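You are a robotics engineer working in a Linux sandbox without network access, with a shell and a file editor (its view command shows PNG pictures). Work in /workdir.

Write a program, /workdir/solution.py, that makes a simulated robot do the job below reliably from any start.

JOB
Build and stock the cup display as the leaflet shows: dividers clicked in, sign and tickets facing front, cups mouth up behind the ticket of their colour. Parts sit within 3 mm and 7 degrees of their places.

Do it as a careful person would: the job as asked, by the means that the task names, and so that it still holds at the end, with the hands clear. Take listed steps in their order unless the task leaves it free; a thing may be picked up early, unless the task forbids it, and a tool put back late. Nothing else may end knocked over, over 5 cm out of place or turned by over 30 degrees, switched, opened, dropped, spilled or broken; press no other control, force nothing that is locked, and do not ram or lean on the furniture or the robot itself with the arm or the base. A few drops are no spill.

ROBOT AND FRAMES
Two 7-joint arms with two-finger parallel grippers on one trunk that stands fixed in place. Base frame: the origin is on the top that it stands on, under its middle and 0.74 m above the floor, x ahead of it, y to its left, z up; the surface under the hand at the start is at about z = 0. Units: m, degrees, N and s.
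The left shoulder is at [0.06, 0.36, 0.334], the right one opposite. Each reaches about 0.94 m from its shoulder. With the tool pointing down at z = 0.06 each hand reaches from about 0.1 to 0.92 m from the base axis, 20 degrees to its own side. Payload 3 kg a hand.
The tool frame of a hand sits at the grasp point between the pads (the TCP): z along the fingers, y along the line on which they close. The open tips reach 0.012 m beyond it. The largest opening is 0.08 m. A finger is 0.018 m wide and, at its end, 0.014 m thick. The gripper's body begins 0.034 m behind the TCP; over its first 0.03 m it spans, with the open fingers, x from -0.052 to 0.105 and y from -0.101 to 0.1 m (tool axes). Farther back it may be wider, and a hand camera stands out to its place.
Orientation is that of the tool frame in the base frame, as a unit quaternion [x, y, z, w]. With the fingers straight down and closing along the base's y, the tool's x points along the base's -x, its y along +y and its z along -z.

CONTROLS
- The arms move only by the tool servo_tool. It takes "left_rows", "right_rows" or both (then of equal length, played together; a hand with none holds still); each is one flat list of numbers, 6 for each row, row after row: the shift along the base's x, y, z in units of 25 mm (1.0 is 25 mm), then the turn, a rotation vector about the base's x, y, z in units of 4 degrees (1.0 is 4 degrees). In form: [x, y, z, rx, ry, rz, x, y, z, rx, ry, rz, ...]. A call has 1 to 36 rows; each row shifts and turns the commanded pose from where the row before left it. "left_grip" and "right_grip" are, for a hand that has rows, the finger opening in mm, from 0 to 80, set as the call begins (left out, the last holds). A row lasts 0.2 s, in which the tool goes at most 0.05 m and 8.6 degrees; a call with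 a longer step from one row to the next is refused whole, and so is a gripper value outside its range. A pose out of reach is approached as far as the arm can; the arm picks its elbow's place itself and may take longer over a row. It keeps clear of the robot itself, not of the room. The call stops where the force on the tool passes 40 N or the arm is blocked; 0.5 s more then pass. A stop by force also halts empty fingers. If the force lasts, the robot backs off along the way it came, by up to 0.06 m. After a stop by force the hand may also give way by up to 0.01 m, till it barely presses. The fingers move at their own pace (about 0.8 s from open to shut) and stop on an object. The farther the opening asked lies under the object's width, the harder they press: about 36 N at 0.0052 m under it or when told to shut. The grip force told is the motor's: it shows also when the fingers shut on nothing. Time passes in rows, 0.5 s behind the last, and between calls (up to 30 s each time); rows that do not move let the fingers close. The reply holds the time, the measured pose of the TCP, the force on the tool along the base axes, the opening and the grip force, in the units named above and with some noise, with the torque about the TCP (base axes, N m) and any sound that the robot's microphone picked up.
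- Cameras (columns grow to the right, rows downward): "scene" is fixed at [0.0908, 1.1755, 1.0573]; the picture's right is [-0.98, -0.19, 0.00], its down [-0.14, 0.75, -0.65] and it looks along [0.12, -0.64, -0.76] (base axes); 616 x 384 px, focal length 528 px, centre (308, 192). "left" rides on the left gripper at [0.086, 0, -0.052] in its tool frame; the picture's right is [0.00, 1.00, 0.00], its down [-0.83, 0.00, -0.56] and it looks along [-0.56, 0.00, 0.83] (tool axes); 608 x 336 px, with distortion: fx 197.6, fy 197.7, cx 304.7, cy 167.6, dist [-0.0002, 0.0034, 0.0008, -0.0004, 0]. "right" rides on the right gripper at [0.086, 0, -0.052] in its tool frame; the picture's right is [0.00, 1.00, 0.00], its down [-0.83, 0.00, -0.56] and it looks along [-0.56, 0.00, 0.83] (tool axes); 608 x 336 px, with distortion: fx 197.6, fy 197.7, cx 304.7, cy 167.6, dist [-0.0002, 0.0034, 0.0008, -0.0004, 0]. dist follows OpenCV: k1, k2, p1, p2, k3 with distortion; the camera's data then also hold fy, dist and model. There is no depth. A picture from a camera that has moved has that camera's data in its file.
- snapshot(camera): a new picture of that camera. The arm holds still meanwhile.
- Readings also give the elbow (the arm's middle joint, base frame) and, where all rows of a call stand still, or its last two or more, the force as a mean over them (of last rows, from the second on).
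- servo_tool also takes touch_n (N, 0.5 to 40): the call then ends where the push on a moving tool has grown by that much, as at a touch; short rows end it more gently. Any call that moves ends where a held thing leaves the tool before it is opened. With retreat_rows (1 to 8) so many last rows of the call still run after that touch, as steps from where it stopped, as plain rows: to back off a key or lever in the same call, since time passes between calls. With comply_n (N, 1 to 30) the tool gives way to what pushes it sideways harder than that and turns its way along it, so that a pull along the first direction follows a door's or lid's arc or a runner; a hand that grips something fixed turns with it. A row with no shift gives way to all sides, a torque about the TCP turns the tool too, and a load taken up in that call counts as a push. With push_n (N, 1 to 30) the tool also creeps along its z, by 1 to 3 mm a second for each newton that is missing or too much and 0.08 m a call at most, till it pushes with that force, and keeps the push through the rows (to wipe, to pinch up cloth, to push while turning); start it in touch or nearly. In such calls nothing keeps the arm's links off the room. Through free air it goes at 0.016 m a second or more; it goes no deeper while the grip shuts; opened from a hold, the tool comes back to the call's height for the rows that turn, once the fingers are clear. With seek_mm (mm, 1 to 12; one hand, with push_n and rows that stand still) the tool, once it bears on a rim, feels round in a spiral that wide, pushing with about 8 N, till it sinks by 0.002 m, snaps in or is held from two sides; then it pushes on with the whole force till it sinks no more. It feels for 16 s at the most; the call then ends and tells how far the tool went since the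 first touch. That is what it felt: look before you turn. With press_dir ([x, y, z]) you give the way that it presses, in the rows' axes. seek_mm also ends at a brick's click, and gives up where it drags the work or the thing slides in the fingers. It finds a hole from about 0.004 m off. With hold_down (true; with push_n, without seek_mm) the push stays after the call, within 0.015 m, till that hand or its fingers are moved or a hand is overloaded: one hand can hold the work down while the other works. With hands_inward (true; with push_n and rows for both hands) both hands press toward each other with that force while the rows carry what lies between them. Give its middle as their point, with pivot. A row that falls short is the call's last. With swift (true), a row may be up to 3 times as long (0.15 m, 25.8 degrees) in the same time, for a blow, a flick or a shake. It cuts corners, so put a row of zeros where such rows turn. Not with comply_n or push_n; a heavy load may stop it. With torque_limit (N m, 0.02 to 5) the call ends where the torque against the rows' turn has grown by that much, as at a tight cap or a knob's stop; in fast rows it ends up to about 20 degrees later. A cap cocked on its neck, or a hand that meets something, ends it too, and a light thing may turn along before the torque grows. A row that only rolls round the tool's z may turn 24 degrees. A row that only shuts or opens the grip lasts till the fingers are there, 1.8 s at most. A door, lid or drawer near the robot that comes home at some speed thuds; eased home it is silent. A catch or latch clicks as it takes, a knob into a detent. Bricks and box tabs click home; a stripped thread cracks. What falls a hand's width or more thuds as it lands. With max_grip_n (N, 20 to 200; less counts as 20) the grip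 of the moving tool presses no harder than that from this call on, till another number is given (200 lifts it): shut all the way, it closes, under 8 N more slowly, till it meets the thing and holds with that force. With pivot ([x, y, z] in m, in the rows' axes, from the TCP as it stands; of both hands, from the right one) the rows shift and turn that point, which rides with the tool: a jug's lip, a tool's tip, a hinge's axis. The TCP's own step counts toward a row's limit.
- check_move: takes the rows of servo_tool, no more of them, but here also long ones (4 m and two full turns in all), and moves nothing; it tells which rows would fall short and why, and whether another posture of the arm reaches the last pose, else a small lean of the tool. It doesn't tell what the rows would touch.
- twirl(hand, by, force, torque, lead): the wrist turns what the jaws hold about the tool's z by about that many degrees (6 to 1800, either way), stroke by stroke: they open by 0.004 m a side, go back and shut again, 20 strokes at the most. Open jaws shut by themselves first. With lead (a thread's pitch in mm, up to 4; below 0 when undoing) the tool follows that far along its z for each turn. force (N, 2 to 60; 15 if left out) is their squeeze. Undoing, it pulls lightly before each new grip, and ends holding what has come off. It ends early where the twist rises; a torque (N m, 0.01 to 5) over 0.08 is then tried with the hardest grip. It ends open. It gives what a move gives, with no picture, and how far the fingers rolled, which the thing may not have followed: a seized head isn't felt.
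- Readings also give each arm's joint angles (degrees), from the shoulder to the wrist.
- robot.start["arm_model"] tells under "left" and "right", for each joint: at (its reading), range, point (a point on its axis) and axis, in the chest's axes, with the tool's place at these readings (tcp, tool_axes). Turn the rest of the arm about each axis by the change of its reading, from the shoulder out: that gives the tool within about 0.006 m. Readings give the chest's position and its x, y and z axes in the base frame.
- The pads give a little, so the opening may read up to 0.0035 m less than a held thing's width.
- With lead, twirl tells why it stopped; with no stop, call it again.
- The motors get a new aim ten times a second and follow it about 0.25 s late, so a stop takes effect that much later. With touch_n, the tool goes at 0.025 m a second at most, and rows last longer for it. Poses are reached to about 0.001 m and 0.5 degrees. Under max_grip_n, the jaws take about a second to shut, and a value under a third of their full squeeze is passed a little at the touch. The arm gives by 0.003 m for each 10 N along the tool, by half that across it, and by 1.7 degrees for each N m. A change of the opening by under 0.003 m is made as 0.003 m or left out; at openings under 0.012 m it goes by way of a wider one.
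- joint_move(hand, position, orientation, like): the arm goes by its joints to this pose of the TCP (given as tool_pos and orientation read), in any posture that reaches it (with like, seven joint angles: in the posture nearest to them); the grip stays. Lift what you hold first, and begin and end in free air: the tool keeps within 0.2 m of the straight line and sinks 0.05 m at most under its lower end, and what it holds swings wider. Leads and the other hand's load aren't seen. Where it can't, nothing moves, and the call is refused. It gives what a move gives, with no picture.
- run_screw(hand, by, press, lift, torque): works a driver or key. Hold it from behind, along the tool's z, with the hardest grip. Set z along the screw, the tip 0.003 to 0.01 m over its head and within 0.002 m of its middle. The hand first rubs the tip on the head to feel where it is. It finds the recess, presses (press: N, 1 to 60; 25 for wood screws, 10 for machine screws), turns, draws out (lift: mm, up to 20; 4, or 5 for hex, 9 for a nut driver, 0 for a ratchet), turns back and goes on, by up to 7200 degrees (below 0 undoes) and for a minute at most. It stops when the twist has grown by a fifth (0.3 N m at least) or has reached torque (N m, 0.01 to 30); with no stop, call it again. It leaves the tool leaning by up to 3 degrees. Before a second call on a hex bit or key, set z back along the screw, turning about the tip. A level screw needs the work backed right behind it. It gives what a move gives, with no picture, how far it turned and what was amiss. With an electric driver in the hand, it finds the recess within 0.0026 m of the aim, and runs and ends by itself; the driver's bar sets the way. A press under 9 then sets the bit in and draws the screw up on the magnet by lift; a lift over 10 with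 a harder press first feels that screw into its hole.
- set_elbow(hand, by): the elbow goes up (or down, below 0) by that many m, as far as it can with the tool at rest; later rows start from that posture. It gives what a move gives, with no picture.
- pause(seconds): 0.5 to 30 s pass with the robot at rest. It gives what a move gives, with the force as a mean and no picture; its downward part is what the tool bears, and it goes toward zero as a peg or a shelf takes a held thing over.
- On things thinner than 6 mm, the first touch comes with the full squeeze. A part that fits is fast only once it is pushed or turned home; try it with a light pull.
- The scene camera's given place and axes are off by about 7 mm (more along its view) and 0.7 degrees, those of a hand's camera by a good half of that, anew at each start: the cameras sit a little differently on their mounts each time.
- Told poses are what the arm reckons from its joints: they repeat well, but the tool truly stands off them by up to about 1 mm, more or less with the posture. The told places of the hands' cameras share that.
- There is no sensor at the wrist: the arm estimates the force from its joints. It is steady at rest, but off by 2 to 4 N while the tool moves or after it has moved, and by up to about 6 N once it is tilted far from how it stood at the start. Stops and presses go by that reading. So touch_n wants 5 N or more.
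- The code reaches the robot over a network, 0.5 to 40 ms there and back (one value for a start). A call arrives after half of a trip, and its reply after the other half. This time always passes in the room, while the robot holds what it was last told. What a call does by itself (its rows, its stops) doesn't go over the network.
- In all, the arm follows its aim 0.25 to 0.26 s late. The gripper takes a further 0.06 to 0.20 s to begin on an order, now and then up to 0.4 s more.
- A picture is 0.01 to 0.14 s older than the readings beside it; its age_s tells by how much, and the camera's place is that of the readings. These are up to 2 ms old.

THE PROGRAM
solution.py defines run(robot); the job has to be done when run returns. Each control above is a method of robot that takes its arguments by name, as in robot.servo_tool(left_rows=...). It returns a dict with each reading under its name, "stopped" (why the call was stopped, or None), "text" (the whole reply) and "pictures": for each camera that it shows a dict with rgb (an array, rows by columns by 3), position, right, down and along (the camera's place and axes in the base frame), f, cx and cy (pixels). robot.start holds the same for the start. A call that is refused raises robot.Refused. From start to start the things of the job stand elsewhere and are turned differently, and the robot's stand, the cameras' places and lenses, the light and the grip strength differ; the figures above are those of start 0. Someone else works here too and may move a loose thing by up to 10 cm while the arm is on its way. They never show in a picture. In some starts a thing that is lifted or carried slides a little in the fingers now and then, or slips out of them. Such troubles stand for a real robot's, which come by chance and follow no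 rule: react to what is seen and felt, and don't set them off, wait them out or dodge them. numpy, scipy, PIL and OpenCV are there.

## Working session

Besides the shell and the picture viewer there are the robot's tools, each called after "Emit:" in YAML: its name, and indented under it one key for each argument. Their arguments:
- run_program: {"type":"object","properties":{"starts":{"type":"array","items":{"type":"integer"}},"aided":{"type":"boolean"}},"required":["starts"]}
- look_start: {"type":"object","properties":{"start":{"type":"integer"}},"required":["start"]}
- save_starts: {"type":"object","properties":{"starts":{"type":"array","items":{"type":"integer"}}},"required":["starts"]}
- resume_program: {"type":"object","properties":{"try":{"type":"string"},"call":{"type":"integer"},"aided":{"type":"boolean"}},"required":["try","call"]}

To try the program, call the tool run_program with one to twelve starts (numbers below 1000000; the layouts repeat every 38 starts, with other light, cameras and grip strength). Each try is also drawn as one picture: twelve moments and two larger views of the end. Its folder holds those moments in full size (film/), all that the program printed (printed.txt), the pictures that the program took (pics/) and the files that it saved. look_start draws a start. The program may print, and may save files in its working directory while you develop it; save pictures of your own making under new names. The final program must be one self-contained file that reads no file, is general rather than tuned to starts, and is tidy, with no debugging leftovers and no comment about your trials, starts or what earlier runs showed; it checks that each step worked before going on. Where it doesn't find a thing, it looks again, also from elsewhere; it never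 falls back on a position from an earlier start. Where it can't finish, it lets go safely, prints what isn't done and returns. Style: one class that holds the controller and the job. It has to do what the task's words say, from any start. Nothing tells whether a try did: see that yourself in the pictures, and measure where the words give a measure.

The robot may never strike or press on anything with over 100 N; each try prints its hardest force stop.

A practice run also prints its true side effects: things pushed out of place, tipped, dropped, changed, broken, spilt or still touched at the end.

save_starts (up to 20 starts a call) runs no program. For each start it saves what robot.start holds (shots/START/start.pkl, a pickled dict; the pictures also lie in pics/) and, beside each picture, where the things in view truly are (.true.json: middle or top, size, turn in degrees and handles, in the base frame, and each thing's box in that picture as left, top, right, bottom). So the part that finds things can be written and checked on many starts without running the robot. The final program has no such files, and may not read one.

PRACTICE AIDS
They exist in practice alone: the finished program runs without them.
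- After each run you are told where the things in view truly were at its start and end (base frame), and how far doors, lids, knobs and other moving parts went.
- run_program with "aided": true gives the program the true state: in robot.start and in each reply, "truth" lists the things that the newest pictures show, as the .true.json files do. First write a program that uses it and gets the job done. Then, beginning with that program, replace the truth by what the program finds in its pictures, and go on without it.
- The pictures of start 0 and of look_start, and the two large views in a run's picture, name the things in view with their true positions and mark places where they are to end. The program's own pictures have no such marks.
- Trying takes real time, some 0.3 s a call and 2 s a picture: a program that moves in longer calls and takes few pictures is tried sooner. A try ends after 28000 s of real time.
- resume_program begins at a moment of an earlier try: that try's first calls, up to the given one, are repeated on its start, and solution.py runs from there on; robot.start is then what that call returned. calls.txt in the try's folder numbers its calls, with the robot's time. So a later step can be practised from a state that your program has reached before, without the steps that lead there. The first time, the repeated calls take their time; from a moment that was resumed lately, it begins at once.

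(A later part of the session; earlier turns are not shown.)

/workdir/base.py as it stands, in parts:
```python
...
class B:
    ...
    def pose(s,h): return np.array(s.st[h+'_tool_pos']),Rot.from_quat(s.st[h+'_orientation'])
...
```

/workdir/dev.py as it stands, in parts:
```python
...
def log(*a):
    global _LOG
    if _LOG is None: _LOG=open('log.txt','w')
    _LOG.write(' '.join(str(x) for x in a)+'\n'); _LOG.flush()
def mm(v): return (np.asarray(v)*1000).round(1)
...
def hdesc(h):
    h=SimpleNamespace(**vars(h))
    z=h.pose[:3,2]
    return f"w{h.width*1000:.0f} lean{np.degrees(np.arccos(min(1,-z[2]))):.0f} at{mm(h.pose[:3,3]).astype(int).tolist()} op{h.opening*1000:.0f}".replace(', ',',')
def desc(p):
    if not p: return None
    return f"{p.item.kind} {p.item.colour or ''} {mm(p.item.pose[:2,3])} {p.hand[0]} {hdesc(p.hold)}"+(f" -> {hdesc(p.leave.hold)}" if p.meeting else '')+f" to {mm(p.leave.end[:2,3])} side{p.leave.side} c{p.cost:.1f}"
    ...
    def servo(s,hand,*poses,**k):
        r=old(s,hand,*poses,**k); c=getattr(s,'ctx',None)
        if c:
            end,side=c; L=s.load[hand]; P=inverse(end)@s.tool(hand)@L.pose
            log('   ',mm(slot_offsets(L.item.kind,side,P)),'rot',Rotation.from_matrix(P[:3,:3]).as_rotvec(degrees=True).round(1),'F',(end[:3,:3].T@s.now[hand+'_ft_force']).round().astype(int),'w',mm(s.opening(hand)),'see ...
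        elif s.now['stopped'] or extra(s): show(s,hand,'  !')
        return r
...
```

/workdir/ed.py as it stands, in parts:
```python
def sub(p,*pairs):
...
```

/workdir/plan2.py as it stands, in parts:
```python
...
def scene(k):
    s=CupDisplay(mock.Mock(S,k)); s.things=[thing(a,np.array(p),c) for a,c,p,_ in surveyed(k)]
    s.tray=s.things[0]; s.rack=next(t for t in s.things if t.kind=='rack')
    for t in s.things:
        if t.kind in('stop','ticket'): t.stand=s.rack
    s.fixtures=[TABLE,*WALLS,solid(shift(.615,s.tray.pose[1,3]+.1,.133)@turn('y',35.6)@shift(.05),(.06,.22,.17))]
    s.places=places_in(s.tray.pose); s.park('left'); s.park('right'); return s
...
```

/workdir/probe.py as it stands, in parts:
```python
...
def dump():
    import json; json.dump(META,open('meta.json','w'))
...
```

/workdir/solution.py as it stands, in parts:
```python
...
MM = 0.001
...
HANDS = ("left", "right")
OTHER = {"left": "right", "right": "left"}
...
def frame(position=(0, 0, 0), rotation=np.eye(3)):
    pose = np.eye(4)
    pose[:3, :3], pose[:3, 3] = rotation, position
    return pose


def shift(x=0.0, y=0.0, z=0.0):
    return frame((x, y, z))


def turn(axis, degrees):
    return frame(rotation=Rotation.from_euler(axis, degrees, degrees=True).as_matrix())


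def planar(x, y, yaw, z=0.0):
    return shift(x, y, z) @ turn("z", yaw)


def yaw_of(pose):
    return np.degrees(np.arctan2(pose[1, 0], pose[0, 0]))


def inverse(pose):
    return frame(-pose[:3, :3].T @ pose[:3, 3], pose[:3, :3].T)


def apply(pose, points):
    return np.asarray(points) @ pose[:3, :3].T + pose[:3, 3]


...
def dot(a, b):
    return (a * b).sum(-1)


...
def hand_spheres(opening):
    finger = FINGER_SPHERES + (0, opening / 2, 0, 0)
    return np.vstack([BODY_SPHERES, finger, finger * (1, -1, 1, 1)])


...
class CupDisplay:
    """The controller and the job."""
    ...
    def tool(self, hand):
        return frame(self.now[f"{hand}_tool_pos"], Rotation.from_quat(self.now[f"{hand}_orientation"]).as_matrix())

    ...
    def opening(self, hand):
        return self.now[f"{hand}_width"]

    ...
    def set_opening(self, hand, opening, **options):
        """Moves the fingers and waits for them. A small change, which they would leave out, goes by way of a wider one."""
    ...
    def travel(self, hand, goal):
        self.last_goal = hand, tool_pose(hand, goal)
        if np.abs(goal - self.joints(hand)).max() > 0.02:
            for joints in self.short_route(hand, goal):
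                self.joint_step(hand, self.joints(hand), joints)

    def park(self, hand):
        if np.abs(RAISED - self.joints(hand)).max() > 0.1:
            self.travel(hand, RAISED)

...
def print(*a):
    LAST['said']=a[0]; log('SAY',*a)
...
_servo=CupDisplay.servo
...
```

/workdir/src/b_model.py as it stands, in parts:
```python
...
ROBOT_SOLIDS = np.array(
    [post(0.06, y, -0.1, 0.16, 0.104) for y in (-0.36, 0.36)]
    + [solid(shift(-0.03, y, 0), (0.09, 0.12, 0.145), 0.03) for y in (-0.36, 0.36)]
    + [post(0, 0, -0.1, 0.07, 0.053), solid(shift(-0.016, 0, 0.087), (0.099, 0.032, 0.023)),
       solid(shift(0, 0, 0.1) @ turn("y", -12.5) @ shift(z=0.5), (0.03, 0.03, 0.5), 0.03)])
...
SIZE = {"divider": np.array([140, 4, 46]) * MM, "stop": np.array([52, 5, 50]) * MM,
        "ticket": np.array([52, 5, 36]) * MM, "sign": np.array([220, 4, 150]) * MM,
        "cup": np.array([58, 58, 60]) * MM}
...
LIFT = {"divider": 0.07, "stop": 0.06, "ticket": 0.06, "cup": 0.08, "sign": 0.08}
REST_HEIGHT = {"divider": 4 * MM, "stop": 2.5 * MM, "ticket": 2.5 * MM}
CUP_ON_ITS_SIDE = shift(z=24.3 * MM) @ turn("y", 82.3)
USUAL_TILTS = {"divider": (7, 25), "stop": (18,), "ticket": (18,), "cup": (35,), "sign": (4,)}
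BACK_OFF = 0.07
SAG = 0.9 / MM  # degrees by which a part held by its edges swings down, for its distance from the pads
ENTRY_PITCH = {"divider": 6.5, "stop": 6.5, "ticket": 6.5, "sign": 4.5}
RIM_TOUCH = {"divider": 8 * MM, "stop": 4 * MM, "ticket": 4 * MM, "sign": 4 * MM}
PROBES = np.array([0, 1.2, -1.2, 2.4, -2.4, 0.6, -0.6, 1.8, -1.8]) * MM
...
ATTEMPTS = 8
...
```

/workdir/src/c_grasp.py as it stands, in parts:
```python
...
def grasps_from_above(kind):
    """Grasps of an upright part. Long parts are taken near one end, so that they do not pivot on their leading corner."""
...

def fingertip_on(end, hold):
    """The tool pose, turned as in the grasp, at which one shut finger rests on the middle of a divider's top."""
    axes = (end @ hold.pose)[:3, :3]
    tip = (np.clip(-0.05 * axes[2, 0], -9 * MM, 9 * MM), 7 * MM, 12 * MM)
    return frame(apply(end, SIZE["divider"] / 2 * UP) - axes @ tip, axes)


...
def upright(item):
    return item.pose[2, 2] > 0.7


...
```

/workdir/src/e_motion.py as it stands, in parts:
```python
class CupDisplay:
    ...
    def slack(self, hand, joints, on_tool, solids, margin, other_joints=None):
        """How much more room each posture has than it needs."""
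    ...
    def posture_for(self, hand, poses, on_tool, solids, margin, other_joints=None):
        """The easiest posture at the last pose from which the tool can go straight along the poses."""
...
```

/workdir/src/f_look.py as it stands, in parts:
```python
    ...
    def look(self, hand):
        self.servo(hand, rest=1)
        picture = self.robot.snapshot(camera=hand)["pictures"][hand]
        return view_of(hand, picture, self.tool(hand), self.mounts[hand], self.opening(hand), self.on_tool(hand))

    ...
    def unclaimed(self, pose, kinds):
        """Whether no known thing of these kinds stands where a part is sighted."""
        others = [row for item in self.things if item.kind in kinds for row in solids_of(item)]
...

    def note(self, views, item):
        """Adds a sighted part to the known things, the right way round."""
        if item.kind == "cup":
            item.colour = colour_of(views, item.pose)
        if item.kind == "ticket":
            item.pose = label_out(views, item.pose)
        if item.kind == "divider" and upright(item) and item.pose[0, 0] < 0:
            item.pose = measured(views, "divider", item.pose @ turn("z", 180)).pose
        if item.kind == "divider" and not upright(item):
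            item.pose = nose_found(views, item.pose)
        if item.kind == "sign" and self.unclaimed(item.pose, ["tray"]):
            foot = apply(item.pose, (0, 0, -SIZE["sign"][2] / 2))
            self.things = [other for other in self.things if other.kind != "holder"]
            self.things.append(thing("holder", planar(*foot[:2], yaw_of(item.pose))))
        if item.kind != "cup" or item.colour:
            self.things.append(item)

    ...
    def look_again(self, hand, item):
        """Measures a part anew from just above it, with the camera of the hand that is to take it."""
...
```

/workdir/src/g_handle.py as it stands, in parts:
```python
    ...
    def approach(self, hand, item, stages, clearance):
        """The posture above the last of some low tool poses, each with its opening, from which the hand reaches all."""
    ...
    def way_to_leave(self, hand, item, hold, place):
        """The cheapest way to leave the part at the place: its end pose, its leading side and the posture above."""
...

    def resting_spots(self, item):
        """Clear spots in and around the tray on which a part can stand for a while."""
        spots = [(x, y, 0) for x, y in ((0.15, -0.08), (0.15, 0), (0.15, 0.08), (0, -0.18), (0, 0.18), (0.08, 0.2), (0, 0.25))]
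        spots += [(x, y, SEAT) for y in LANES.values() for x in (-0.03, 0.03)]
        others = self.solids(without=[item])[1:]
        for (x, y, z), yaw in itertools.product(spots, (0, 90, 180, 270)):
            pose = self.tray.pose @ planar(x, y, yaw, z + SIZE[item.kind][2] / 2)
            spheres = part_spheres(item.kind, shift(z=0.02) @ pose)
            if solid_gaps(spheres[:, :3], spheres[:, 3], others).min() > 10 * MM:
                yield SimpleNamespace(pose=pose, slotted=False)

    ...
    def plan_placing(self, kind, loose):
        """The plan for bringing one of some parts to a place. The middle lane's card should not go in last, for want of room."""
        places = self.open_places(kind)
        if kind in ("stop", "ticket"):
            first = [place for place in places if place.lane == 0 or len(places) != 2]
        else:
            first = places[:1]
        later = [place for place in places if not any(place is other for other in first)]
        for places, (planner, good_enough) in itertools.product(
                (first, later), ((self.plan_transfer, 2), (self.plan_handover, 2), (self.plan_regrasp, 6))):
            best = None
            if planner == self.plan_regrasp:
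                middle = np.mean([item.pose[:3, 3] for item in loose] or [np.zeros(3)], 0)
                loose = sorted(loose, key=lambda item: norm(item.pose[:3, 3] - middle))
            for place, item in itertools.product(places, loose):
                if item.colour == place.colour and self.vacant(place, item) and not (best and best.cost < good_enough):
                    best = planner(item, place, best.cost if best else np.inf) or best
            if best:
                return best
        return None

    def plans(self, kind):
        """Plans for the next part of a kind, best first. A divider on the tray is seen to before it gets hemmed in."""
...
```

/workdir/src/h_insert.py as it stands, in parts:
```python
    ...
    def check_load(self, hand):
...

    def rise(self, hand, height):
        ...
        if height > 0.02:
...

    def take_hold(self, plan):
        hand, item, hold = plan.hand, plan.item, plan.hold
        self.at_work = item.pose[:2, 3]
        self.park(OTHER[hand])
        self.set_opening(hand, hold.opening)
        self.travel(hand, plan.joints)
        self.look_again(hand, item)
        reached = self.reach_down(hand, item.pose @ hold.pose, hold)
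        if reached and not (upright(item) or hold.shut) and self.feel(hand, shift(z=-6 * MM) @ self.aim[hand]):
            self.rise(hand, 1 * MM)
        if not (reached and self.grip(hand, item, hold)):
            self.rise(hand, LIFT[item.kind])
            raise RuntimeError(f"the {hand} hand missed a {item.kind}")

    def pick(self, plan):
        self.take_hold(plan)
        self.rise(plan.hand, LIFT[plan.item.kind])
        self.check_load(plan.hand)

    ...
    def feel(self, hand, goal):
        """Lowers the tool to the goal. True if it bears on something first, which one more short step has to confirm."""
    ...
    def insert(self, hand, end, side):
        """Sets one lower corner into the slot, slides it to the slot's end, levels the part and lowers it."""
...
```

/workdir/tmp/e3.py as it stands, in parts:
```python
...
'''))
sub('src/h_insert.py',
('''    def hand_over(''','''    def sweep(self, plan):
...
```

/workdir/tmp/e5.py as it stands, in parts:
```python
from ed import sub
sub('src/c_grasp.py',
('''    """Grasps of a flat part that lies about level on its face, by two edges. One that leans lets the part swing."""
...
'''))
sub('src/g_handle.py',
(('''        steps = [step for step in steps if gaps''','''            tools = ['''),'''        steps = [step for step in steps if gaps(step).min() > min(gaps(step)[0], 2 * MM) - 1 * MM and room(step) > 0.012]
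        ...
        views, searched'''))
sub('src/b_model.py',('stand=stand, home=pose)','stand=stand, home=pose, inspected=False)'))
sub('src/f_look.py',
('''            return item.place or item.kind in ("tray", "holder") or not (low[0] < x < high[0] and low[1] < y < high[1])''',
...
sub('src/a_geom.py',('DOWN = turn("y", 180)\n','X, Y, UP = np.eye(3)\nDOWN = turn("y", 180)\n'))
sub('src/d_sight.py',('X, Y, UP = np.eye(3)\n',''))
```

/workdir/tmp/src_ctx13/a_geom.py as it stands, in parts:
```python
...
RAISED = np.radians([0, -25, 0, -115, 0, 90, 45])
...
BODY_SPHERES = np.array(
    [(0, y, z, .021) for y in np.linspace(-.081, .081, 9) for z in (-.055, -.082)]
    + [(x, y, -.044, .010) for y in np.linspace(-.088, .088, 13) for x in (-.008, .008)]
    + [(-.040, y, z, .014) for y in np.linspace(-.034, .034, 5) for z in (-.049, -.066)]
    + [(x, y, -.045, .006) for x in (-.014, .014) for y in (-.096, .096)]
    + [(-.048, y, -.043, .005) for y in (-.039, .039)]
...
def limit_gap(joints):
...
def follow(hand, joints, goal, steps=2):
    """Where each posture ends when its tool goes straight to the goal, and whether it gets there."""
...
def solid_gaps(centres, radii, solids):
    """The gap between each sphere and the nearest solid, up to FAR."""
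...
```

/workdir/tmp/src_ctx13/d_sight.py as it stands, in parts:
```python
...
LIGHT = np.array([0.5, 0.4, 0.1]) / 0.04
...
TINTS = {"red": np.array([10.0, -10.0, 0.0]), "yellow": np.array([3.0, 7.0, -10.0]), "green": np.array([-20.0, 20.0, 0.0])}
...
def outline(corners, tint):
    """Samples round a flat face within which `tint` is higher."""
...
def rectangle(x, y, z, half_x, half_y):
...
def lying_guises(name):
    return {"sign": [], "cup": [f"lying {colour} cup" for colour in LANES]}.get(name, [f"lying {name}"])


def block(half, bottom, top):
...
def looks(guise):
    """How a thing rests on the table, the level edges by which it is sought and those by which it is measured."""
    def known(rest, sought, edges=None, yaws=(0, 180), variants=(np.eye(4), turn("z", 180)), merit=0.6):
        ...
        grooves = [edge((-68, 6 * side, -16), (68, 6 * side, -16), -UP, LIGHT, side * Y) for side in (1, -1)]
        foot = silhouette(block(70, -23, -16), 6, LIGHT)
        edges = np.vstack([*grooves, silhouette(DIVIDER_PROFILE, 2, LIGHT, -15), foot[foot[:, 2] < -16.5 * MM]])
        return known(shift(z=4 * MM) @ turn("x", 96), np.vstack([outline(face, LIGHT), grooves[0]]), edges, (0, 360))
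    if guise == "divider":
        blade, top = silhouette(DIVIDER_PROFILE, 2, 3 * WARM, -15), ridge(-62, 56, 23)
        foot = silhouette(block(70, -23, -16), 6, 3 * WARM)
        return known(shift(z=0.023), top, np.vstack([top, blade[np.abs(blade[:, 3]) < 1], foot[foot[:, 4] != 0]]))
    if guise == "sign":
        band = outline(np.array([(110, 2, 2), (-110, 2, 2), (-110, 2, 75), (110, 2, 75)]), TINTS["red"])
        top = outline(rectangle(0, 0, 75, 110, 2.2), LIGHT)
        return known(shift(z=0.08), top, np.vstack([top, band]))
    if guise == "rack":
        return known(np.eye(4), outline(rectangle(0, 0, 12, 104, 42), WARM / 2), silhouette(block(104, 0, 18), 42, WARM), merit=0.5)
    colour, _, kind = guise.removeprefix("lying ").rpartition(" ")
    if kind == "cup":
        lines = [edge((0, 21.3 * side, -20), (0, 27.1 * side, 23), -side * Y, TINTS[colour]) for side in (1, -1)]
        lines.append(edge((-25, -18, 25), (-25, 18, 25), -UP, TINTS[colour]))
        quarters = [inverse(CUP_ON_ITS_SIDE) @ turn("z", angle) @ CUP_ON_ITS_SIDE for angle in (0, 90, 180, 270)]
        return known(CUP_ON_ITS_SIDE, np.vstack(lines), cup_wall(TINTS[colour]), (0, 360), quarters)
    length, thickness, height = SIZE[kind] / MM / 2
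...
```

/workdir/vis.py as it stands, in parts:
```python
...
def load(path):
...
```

View /workdir/tmp/m.png

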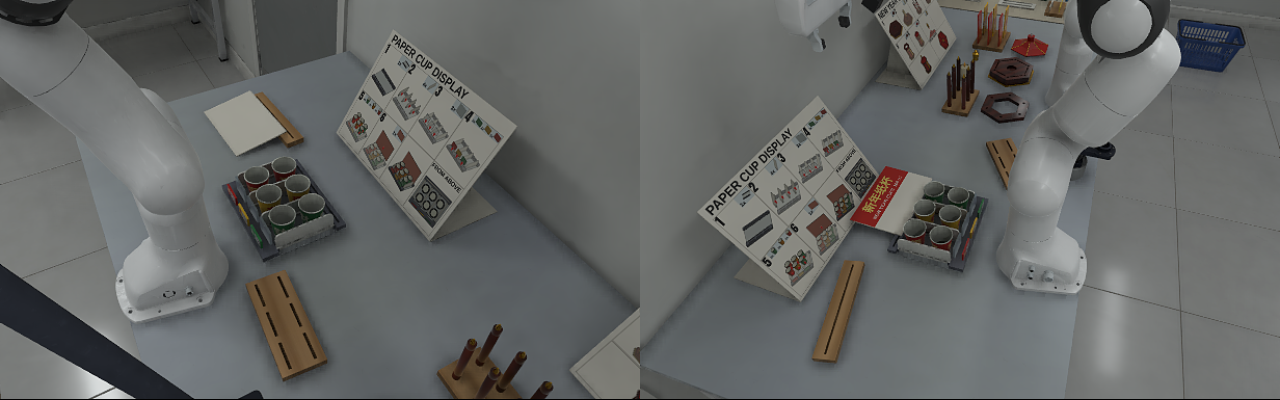

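```bash
cd /workdir; cp solution.py tmp/logged_064.py; rm -rf tmp/src_064; cp -r src tmp/src_064; python3 - <<'EOF'
from ed import sub
sub('src/b_model.py',
('"ticket": 2.5 * MM}\nCUP_ON','"ticket": 2.5 * MM, "sign": 2 * MM}\nCUP_ON'),
('"sign": (4,)}','"sign": (7, 22)}'),
('''BACK_OFF = 0.07
''','''BACK_OFF = 0.07
# How a finger tips up a fallen sign: its slope, the tool's lean, and in mm how far the finger is under it and has shoved it.
RAISING = ((0, 4, -1, -6), (0, 4, -1, 3), (3, 8, -1, 10), (8, 22, 2, 15), (18, 30, 9, 15), (32, 30, 16, 15))
'''))
sub('src/c_grasp.py',
('''def fingertip_on(''','''def raising(pose, hold):
    """The tool poses in which the lower finger tips a fallen sign up by the middle of its top edge, and how it then stands."""
    under, (_, thickness, height) = -np.sign(pose[2, 1]), SIZE["sign"]
    hinge, turned = shift(0, under * thickness / 2, -height / 2), frame(rotation=hold.pose[:3, :3])

    def tipped(slope, shove):
        return pose @ shift(z=-shove * MM) @ hinge @ turn("x", under * slope)

    strokes = [tipped(slope, shove) @ shift(z=height) @ turn("x", under * (90 - slope - lean))
               @ shift(0, -under * 0.04, (12 - depth) * MM) @ turned for slope, lean, depth, shove in RAISING]
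    sloping, standing = (tipped(slope, RAISING[-1][-1]) @ inverse(hinge) for slope in (60, 90))
    middle = shift(x=-hold.pose[0, 3]) @ hold.pose
    return strokes + [sloping @ middle, standing @ middle, standing @ hold.pose]


def fingertip_on('''))
sub('src/d_sight.py',
('''{"sign": [], "cup":''','''{"sign": ["lying sign", "lying blank sign"], "cup":'''),
('''    if guise == "sign":
        band = outline(np.array([(110, 2, 2), (-110, 2, 2), (-110, 2, 75), (110, 2, 75)]), TINTS["red"])
        top = outline(rectangle(0, 0, 75, 110, 2.2), LIGHT)
        return known(shift(z=0.08), top, np.vstack([top, band]))
''','''    if guise.endswith("sign"):
        band, below, back = (outline(np.insert(np.array(block(110, *heights)[::-side], float), 1, 2 * side, 1), tint)
                             for heights, side, tint in (((2, 75), 1, TINTS["red"]), ((-75, 2), 1, LIGHT), ((-75, 75), -1, LIGHT)))
        top, front = outline(rectangle(0, 0, 75, 110, 2.2), LIGHT), np.vstack([band, below])
        if guise == "sign":
            return known(shift(z=0.08), top, np.vstack([top, band]))
        face, roll, yaws = (back, -90, (0, 180)) if "blank" in guise else (front, 90, (0, 360))
        return known(shift(z=2 * MM) @ turn("x", roll), face, np.vstack([front, back]), yaws, [np.eye(4)])
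'''))
sub('src/f_look.py',
('''        if item.kind == "sign" and self.unclaimed(item.pose, ["tray"]):
''','''        if item.kind == "sign" and item.pose[2, 1] < -0.5:
            # Its back is blank: the end that is nearer to where it stood is taken for its foot.
            stood = next((other for other in self.things if other.kind == "holder"), self.tray).pose[:3, 3]
            item.pose = max(item.pose, item.pose @ turn("y", 180), key=lambda pose: pose[:3, 2] @ (pose[:3, 3] - stood))
        if item.kind == "sign" and upright(item) and self.unclaimed(item.pose, ["tray"]):
'''))
sub('src/g_handle.py',
('''    def resting_spots(''','''    def plan_raising(self, item, place, bound=np.inf):
        """A way in which one hand tips up a sign that lies flat on the table and leaves it at the place."""
        best = None
        for hold, hand in itertools.product(grasps_from_above("sign") if item.pose[2, 3] < 5 * MM else (), HANDS):
            leave = hold.pose[2, 2] < -0.999 and hold.cost < 0.3 and self.way_to_leave(hand, item, hold, place)
            strokes = raising(item.pose, hold)
            stages = [(tool, 0.08) for tool in (shift(z=LIFT["sign"]) @ strokes[-1], *strokes[::-1])]
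            take = leave and self.approach(hand, item, stages, -1.5 * MM)
            if take and take.cost + leave.cost < bound:
                bound = take.cost + leave.cost
                best = SimpleNamespace(item=item, place=place, hand=hand, hold=hold, joints=take.joints,
                                       meeting=None, leave=leave, cost=bound)
        return best

    def resting_spots('''),
('''        for places, (planner, good_enough) in itertools.product(
                (first, later), ((self.plan_transfer, 2), (self.plan_handover, 2), (self.plan_regrasp, 6))):
''','''        planners = (self.plan_transfer, 2), (self.plan_handover, 2), (self.plan_regrasp, 6)
        if kind == "sign":
            planners = planners[0], (self.plan_raising, 2)
        for places, (planner, good_enough) in itertools.product((first, later), planners):
'''))
sub('src/h_insert.py',
('''    def pick(self, plan):
        self.take_hold(plan)
''','''    def raise_sign(self, plan):
        """Tips a fallen sign up, stands it on the table between loose fingers and takes it anew near one end."""
        hand, item, hold = plan.hand, plan.item, plan.hold
        self.come_over(plan, 0.08)
        first, *strokes, standing, regrasp = raising(item.pose, hold)
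        if self.servo(hand, shift(z=0.02) @ first, touch_n=8) and self.feel(hand, shift(z=-4 * MM) @ first):
            level = shift(z=self.tool(hand)[2, 3] + 1 * MM - first[2, 3])
            self.servo(hand, *(level @ stroke for stroke in (first, *strokes)), pace=4 * MM)
        if self.grip(hand, item, hold):
            self.servo(hand, shift(z=8 * MM) @ self.aim[hand], shift(z=8 * MM) @ standing, pace=8 * MM)
            self.feel(hand, shift(z=-12 * MM) @ standing)
            self.load[hand] = None
            self.set_opening(hand, 12 * MM)
            self.servo(hand, standing, regrasp, pace=8 * MM)
        if not self.grip(hand, item, hold):
            self.rise(hand, LIFT[item.kind])
            raise RuntimeError(f"the {hand} hand did not get the sign up")

    def pick(self, plan):
        if plan.item.kind == "sign" and not upright(plan.item):
            self.raise_sign(plan)
        else:
            self.take_hold(plan)
'''),
('''    def take_hold(self, plan):
        hand, item, hold = plan.hand, plan.item, plan.hold
        self.at_work = item.pose[:2, 3]
        self.park(OTHER[hand])
        self.set_opening(hand, hold.opening)
        self.travel(hand, plan.joints)
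        self.look_again(hand, item)
''','''    def come_over(self, plan, opening):
        self.at_work = plan.item.pose[:2, 3]
        self.park(OTHER[plan.hand])
        self.set_opening(plan.hand, opening)
        self.travel(plan.hand, plan.joints)
        self.look_again(plan.hand, plan.item)

    def take_hold(self, plan):
        hand, item, hold = plan.hand, plan.item, plan.hold
        self.come_over(plan, hold.opening)
'''))
EOF
cat > sg.py <<'EOF'
# forced sign drops
LIMIT=900; DROPS=[1]
def say_truth(s,tag,h=None):
    s.look(h or 'left'); t=[t for t in s.truth if t.kind=='sign']
    log('    T',tag,*([mm(t[0].pose[:3,3]),t[0].raw] if t else ['unseen']),'tool',mm(s.tool(h or 'left')[:3,3]),mm(s.opening(h or 'left')))
_pick=CupDisplay.pick
def pick(s,p):
    if p.item.kind=='sign' and DROPS and upright(p.item):
        DROPS.pop(); h=p.hand; s.take_hold(p); s.rise(h,RNG.uniform(.06,.08))
        s.servo(h,shift(RNG.uniform(-.01,.01),RNG.uniform(-.01,.01))@s.aim[h]); L=s.load[h]; log('   SLIP',mm((s.tool(h)@L.pose)[:3,3]))
        _servo(s,h,rest=3,opening=L.hold.width+4*MM); _servo(s,h,rest=5,opening=L.hold.width+10*MM)
        L.hold=copy.copy(L.hold); L.hold.width=.2; s.check_load(h)
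    _pick(s,p)
CupDisplay.pick=pick
_grip=CupDisplay.grip
def grip(s,h,item,hold):
    if not upright(item): say_truth(s,'before grip',h)
    r=_grip(s,h,item,hold)
    if not upright(item): say_truth(s,f'grip {r} expect {mm((s.tool(h)@inverse(hold.pose))[:3,3])}',h)
    return r
CupDisplay.grip=grip
_note=CupDisplay.note
def note(s,v,item):
    _note(s,v,item)
    if item.kind=='sign': log('    noted',mm(item.pose[:3,3]),'up',item.pose[:3,2].round(2),'face',item.pose[:3,1].round(2))
CupDisplay.note=note
_step=CupDisplay.do_step
def do_step(s,kind):
    if kind=='sign': _step(s,kind)
    elif kind=='divider' and CLEAR_UP: _step(s,kind)
CupDisplay.do_step=do_step
CupDisplay.review_cups=lambda s,l:False
CLEAR_UP=False; ATTEMPTS=3
_run=run
def run(robot):
    global RNG
    RNG=np.random.default_rng(int(abs(robot.start['left_tool_pos'][1])*1e4)+int(robot.start['pictures']['left']['f']*100)); _run(robot)
EOF
./build.sh dev.py; python3 - <<'EOF'
from plan2 import *
for g in ('lying sign','lying blank sign'):
    m=looks(g); print(g,m.sought.shape,m.sought[:,9:12].mean(0).round(2),m.sought[:,2].mean(),len(m.yaws), dot(m.sought[:,6:8],-m.sought[:,:2]).min())
print(looks('sign').edges[:,9:12].mean(0))
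for k in (25,1,12,3,27,18):
  for d in (-1,1):
    s=scene(k); sg=next(t for t in s.things if t.kind=='sign'); s.things=[t for t in s.things if t.kind not in('divider','cup')]
    foot=planar(*sg.pose[:2,3],yaw_of(sg.pose)); sg.pose=foot@shift(0,d*.103,.002)@turn('x',-90*d)
    t0=time.time(); p=next(filter(None,s.plans('sign')),None)
    print(k,d,mm(sg.pose[:3,3]),desc(p) if p and p.hold else p and ('sweep',mm(p.step)),round(time.time()-t0,1))
    if p and p.hold and k==25 and d==1:
        for t in raising(sg.pose,p.hold): print(mm(t[:3,3]),t[:3,2].round(2),mm(apply(t,hand_spheres(.08)[:,:3])[:,2]-hand_spheres(.08)[:,3]).min())
EOF
```

```text
lying sign (146, 18) [0. 0. 1.] 0.004 198 -0.0019999999999999996
lying blank sign (84, 18) [ 0. -0.  1.] 0.004000000000000001 99 0.075
[0.         0.59016393 0.40983607]
25 -1 [516.8 747.3   2. ] None 0.2
25 1 [311.1 736.2   2. ] ('sweep', array([-43.3, -25. ,   0. ])) 0.3
1 -1 [530.5 650.7   2. ] None 0.2
1 1 [329.  607.8   2. ] ('sweep', array([-50.,   0.,   0.])) 0.4
12 -1 [527.  300.8   2. ] None 0.2
12 1 [324.7 339.5   2. ] sign  [324.7 339.5] r w4 lean0 at[-70,0,60] op20 to [382.8  30.3] side-1 c2.2 0.2
3 -1 [553.4 459.    2. ] None 0.3
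3 1 [355.6 401.3   2. ] ('sweep', array([-43.3,  25. ,   0. ])) 0.4
27 -1 [500.1 222.5   2. ] None 0.2
27 1 [294.1 224.    2. ] ('sweep', array([-43.3, -25. ,   0. ])) 0.5
18 -1 [604.9 461.6   2. ] None 0.2
18 1 [399.2 471.8   2. ] ('sweep', array([-80. , 138.6,   0. ])) 0.3
```

```bash
cd /workdir; cat > sg2.py <<'EOF'
from plan2 import *
def why(s,sg):
    solids=np.array(s.solids(without=[sg])); out=[]
    for hold,hand in itertools.product([h for h in grasps_from_above('sign') if h.pose[2,2]<-.999 and h.cost<.3],HANDS):
        leave=s.way_to_leave(hand,sg,hold,s.places[-1]); st=raising(sg.pose,hold); sp=hand_spheres(.08)
        g=[int(solid_gaps(apply(t,sp[:,:3]),sp[:,3],solids).min()*1e3) for t in st]
        r=[int(solid_gaps(apply(t,sp[:,:3]),sp[:,3],ROBOT_SOLIDS).min()*1e3) for t in st]
        ik=''.join('x' if s.posture_for(hand,[t],BODY_SPHERES,solids,-.01,RAISED) else '.' for t in st)
        way=s.approach(hand,sg,[(t,.08) for t in (shift(z=.08)@st[-1],*st[::-1])],-1.5*MM)
        print('  ',hand[0],hdesc(hold),'cam',hold.pose[0,0].round(),'leave',bool(leave),g,min(r),ik,bool(way))
if __name__=='__main__':
  for k,d in ((25,1),(3,1),(27,1),(25,-1),(27,-1)):
    s=scene(k); sg=next(t for t in s.things if t.kind=='sign'); s.things=[t for t in s.things if t.kind not in('divider','cup')]
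    foot=planar(*sg.pose[:2,3],yaw_of(sg.pose)); sg.pose=foot@shift(0,d*.103,.002)@turn('x',-90*d); print(k,d,mm(sg.pose[:3,3])); why(s,sg)
EOF
python3 sg2.py
```

```text
25 1 [311.1 736.2   2. ]
   l w4 lean0 at[70,0,60] op20 cam -1.0 leave True [0, 0, 7, 14, 30, 30, 30, 30, 30] 30 xxxxxxxxx False
   r w4 lean0 at[70,0,60] op20 cam -1.0 leave False [0, 0, 7, 14, 30, 30, 30, 30, 30] 30 ......... False
   l w4 lean0 at[70,0,60] op20 cam 1.0 leave True [0, 0, 7, 14, 30, 30, 30, 30, 30] 30 xxxxxxxxx False
   r w4 lean0 at[70,0,60] op20 cam 1.0 leave False [0, 0, 7, 14, 30, 30, 30, 30, 30] 30 ......... False
   l w4 lean0 at[-70,0,60] op20 cam -1.0 leave True [0, 0, 7, 14, 30, 30, 30, 30, 30] 30 xxxxxxxxx False
   r w4 lean0 at[-70,0,60] op20 cam -1.0 leave True [0, 0, 7, 14, 30, 30, 30, 30, 30] 30 ......... False
   l w4 lean0 at[-70,0,60] op20 cam 1.0 leave True [0, 0, 7, 14, 30, 30, 30, 30, 30] 30 xxxxxxxxx False
   r w4 lean0 at[-70,0,60] op20 cam 1.0 leave True [0, 0, 7, 14, 30, 30, 30, 30, 30] 30 ......... False
3 1 [355.6 401.3   2. ]
   l w4 lean0 at[70,0,60] op20 cam -1.0 leave True [0, 0, 7, 14, 30, 30, 30, 30, 30] 30 xxxx.xxxx False
   r w4 lean0 at[70,0,60] op20 cam -1.0 leave True [0, 0, 7, 14, 30, 30, 30, 30, 30] 30 xxxxxxx.. False
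   l w4 lean0 at[70,0,60] op20 cam 1.0 leave True [0, 0, 7, 14, 30, 30, 30, 30, 30] 30 xxxx.xxxx False
   r w4 lean0 at[70,0,60] op20 cam 1.0 leave True [0, 0, 7, 14, 30, 30, 30, 30, 30] 30 xxxxxxx.. False
   l w4 lean0 at[-70,0,60] op20 cam -1.0 leave True [0, 0, 7, 14, 30, 30, 30, 30, 30] 30 xxxx.xxxx False
   r w4 lean0 at[-70,0,60] op20 cam -1.0 leave True [0, 0, 7, 14, 30, 30, 30, 30, 30] 30 xxxxxxx.. False
   l w4 lean0 at[-70,0,60] op20 cam 1.0 leave True [0, 0, 7, 14, 30, 30, 30, 30, 30] 30 xxxx.xxxx False
   r w4 lean0 at[-70,0,60] op20 cam 1.0 leave True [0, 0, 7, 14, 30, 30, 30, 30, 30] 30 xxxxxxx.. False
27 1 [294.1 224.    2. ]
   l w4 lean0 at[70,0,60] op20 cam -1.0 leave True [0, 0, 7, 14, 30, 30, 30, 30, 30] 30 xxxx..xxx False
   r w4 lean0 at[70,0,60] op20 cam -1.0 leave True [0, 0, 7, 14, 30, 30, 30, 30, 30] 30 xxxx.xxxx False
   l w4 lean0 at[70,0,60] op20 cam 1.0 leave True [0, 0, 7, 14, 30, 30, 30, 30, 30] 30 xxxx.xxxx False
   r w4 lean0 at[70,0,60] op20 cam 1.0 leave True [0, 0, 7, 14, 30, 30, 30, 30, 30] 30 xxxx.xxxx False
   l w4 lean0 at[-70,0,60] op20 cam -1.0 leave True [0, 0, 7, 14, 30, 30, 30, 30, 30] 30 xxxx..xxx False
   r w4 lean0 at[-70,0,60] op20 cam -1.0 leave True [0, 0, 7, 14, 30, 30, 30, 30, 30] 30 xxxx.xxxx False
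   l w4 lean0 at[-70,0,60] op20 cam 1.0 leave True [0, 0, 7, 14, 30, 30, 30, 30, 30] 30 xxxx.xxxx False
   r w4 lean0 at[-70,0,60] op20 cam 1.0 leave True [0, 0, 7, 14, 30, 30, 30, 30, 30] 30 xxxx.xxxx False
25 -1 [516.8 747.3   2. ]
   l w4 lean0 at[70,0,60] op20 cam -1.0 leave True [-30, -23, -20, -20, -19, -19, -16, 30, 30] 30 .......xx False
   r w4 lean0 at[70,0,60] op20 cam -1.0 leave False [-30, -23, -20, -20, -19, -19, -16, 30, 30] 30 ......... False
   l w4 lean0 at[70,0,60] op20 cam 1.0 leave True [-51, -44, -37, -39, -28, -19, -16, 30, 30] 30 .......xx False
   r w4 lean0 at[70,0,60] op20 cam 1.0 leave False [-51, -44, -37, -39, -28, -19, -16, 30, 30] 30 ......... False
   l w4 lean0 at[-70,0,60] op20 cam -1.0 leave True [-30, -23, -20, -20, -19, -19, -16, 30, 30] 30 .......xx False
   r w4 lean0 at[-70,0,60] op20 cam -1.0 leave True [-30, -23, -20, -20, -19, -19, -16, 30, 30] 30 ......... False
   l w4 lean0 at[-70,0,60] op20 cam 1.0 leave True [-51, -44, -37, -39, -28, -19, -16, 30, 30] 30 .......xx False
   r w4 lean0 at[-70,0,60] op20 cam 1.0 leave True [-51, -44, -37, -39, -28, -19, -16, 30, 30] 30 ......... False
27 -1 [500.1 222.5   2. ]
   l w4 lean0 at[70,0,60] op20 cam -1.0 leave True [-49, -49, -49, -49, -49, -35, -2, 30, 30] 30 ......xxx False
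   r w4 lean0 at[70,0,60] op20 cam -1.0 leave True [-49, -49, -49, -49, -49, -35, -2, 30, 30] 30 ......xxx False
   l w4 lean0 at[70,0,60] op20 cam 1.0 leave True [-49, -49, -49, -49, -49, -35, -2, 30, 30] 30 ......xxx False
   r w4 lean0 at[70,0,60] op20 cam 1.0 leave True [-49, -49, -49, -49, -49, -35, -2, 30, 30] 30 ......xxx False
   l w4 lean0 at[-70,0,60] op20 cam -1.0 leave True [-49, -49, -49, -49, -49, -35, -2, 30, 30] 30 ......xxx False
   r w4 lean0 at[-70,0,60] op20 cam -1.0 leave True [-49, -49, -49, -49, -49, -35, -2, 30, 30] 30 ......xxx False
   l w4 lean0 at[-70,0,60] op20 cam 1.0 leave True [-49, -49, -49, -49, -49, -35, -2, 30, 30] 30 ......xxx False
   r w4 lean0 at[-70,0,60] op20 cam 1.0 leave True [-49, -49, -49, -49, -49, -35, -2, 30, 30] 30 ......xxx False
```

```bash
cd /workdir; python3 - <<'EOF'
from sg2 import *
s=scene(25); sg=next(t for t in s.things if t.kind=='sign'); s.things=[t for t in s.things if t.kind not in('divider','cup')]
foot=planar(*sg.pose[:2,3],yaw_of(sg.pose)); sg.pose=foot@shift(0,.103,.002)@turn('x',-90)
solids=np.array(s.solids(without=[sg]))
for hold in [h for h in grasps_from_above('sign') if h.pose[2,2]<-.999 and h.cost<.3][:2]:
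    st=raising(sg.pose,hold)[::-1]
    for t in st: print(mm(t[:3,3]),t[:3,2].round(2),t[:3,0].round(2))
    for n in range(1,len(st)+1):
        f=s.posture_for('left',st[:n],BODY_SPHERES,solids,-.01,RAISED); print(n,f and np.degrees(f.joints).round())
    sp=hand_spheres(.08); print([round(solid_gaps(apply(t,sp[:,:3]),sp[:,3],solids).min()*1e3,1) for t in st])
EOF
```

```text
[399.2 811.1 135. ] [-0.  0. -1.] [ 0.05 -1.   -0.  ]
[403.  741.2 135. ] [-0.  0. -1.] [ 0.05 -1.   -0.  ]
[335.3 737.5 117.9] [ 0.5   0.03 -0.87] [ 0.05 -1.   -0.  ]
[310.6 736.2  96. ] [ 0.5   0.03 -0.87] [ 0.05 -1.   -0.  ]
[291.6 735.2  69. ] [ 0.5   0.03 -0.87] [ 0.05 -1.   -0.  ]
[286.  734.9  45.1] [ 0.37  0.02 -0.93] [ 0.05 -1.   -0.  ]
[284.2 734.8  26.3] [ 0.14  0.01 -0.99] [ 0.05 -1.   -0.  ]
[278.2 734.4  15.8] [ 0.07  0.   -1.  ] [ 0.05 -1.   -0.  ]
[269.2 734.   15.8] [ 0.07  0.   -1.  ] [ 0.05 -1.   -0.  ]
1 [ -50.   20.   -3. -124.    2.  144.   84.]
2 [ -46.   13.   -2. -135.    1.  148.   89.]
3 None
4 None
5 None
6 None
7 None
8 None
9 None
[np.float64(30.0), np.float64(30.0), np.float64(30.0), np.float64(30.0), np.float64(30.0), np.float64(15.0), np.float64(7.4), np.float64(0.3), np.float64(0.3)]
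[399.2 811.1 135. ] [ 0. -0. -1.] [-0.05  1.   -0.  ]
[403.  741.2 135. ] [ 0. -0. -1.] [-0.05  1.   -0.  ]
[335.3 737.5 117.9] [ 0.5   0.03 -0.87] [-0.05  1.   -0.  ]
[310.6 736.2  96. ] [ 0.5   0.03 -0.87] [-0.05  1.   -0.  ]
[291.6 735.2  69. ] [ 0.5   0.03 -0.87] [-0.05  1.   -0.  ]
[286.  734.9  45.1] [ 0.37  0.02 -0.93] [-0.05  1.   -0.  ]
[284.2 734.8  26.3] [ 0.14  0.01 -0.99] [-0.05  1.   -0.  ]
[278.2 734.4  15.8] [ 0.07  0.   -1.  ] [-0.05  1.   -0.  ]
[269.2 734.   15.8] [ 0.07  0.   -1.  ] [-0.05  1.   -0.  ]
1 [ -52.   20.   -2. -124.    1.  144.  -96.]
2 [ -48.   13.   -0. -135.    0.  148.  -90.]
3 None
4 None
5 None
6 None
7 None
8 None
9 None
[np.float64(30.0), np.float64(30.0), np.float64(30.0), np.float64(30.0), np.float64(30.0), np.float64(15.0), np.float64(7.4), np.float64(0.3), np.float64(0.3)]
```

```bash
cd /workdir; python3 - <<'EOF'
from sg2 import *
s=scene(25); sg=next(t for t in s.things if t.kind=='sign'); s.things=[t for t in s.things if t.kind not in('divider','cup')]
foot=planar(*sg.pose[:2,3],yaw_of(sg.pose)); sg.pose=foot@shift(0,.103,.002)@turn('x',-90)
solids=np.array(s.solids(without=[sg]))
hold=grasps_from_above('sign')[0]; st=raising(sg.pose,hold)[::-1]
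q=s.posture_for('left',st[:2],BODY_SPHERES,solids,-.01,RAISED).joints
for t in st[2:]:
    q,ok=follow('left',q,t); print(np.degrees(q).round(),ok,limit_gap(q),s.slack('left',q,BODY_SPHERES,solids,-.01,RAISED), np.degrees(s.posture_for('left',[t],BODY_SPHERES,solids,-.01,RAISED).joints).round())
EOF
```

```text
[[ -79.   10.   25. -146.   74.  160.   14.]] [False] [0.49111881] [0.015] [ -29.   10.  -25. -145.   80.  153.   11.]
[[ -81.   12.   25. -146.   78.  161.    6.]] [ True] [0.48078173] [0.015] [ -39.   12.  -18. -146.   84.  153.    4.]
[[ -83.   17.   24. -146.   83.  161.   -3.]] [ True] [0.49371268] [0.015] [ -74.   16.   15. -146.   85.  159.   -4.]
[[ -79.   21.   22. -145.   74.  169.    6.]] [ True] [0.50756434] [0.015] [ -60.   20.    4. -144.   80.  164.    4.]
[[ -57.   23.    3. -146.   42.  172.   42.]] [ True] [0.4810692] [0.015] [ -59.   23.    4. -147.   40.  173.   44.]
[[ -50.   25.   -4. -146.   36.  172.   49.]] [ True] [0.48753064] [0.015] [ -56.   24.    0. -147.   27.  173.   55.]
[[ -51.   24.   -4. -147.   36.  172.   47.]] [ True] [0.47396088] [0.015] [ -57.   24.   -0. -148.   28.  173.   53.]
```

```bash
cd /workdir; python3 - <<'EOF'
from ed import sub
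sub('src/c_grasp.py',
('''    sloping, standing = (tipped(slope, RAISING[-1][-1]) @ inverse(hinge) for slope in (60, 90))
    middle = shift(x=-hold.pose[0, 3]) @ hold.pose
    return strokes + [sloping @ middle, standing @ middle, standing @ hold.pose]
''','''    rising = [tipped(slope, RAISING[-1][-1]) @ inverse(hinge) for slope in (60, 70, 80, 90)]
    return strokes + [sign @ shift(x=-hold.pose[0, 3]) @ hold.pose for sign in rising] + [rising[-1] @ hold.pose]
'''))
sub('src/h_insert.py',('first, *strokes, standing, regrasp = raising','first, *strokes, _, _, standing, regrasp = raising'))
EOF
sed -i 's/^CLEAR_UP=False; ATTEMPTS=3/CLEAR_UP=True/' sg.py; cat >> sg.py <<'EOF'
_ds=CupDisplay.do_step
def do_step(s,kind):
    global ATTEMPTS
    ATTEMPTS=3 if kind=='sign' else 8
    if kind=='sign':
        import pickle; pickle.dump(dict(things=s.things,places=s.places,fixtures=s.fixtures,mounts=s.mounts,tray=s.tray,rack=s.rack),open('state.pkl','wb')); log('STATE at',s.now['time_s'])
    _ds(s,kind)
CupDisplay.do_step=do_step
_rc=CupDisplay.recover
def recover(s):
    _rc(s); import pickle; pickle.dump(dict(things=s.things,places=s.places,fixtures=s.fixtures,mounts=s.mounts,tray=s.tray,rack=s.rack),open(f"state_{s.now['time_s']:.0f}.pkl",'wb')); log('STATE at',s.now['time_s'])
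CupDisplay.recover=recover
EOF
./build.sh dev.py probe.py sg.py; python3 -c "import solution"
```

```text
(no output)
```

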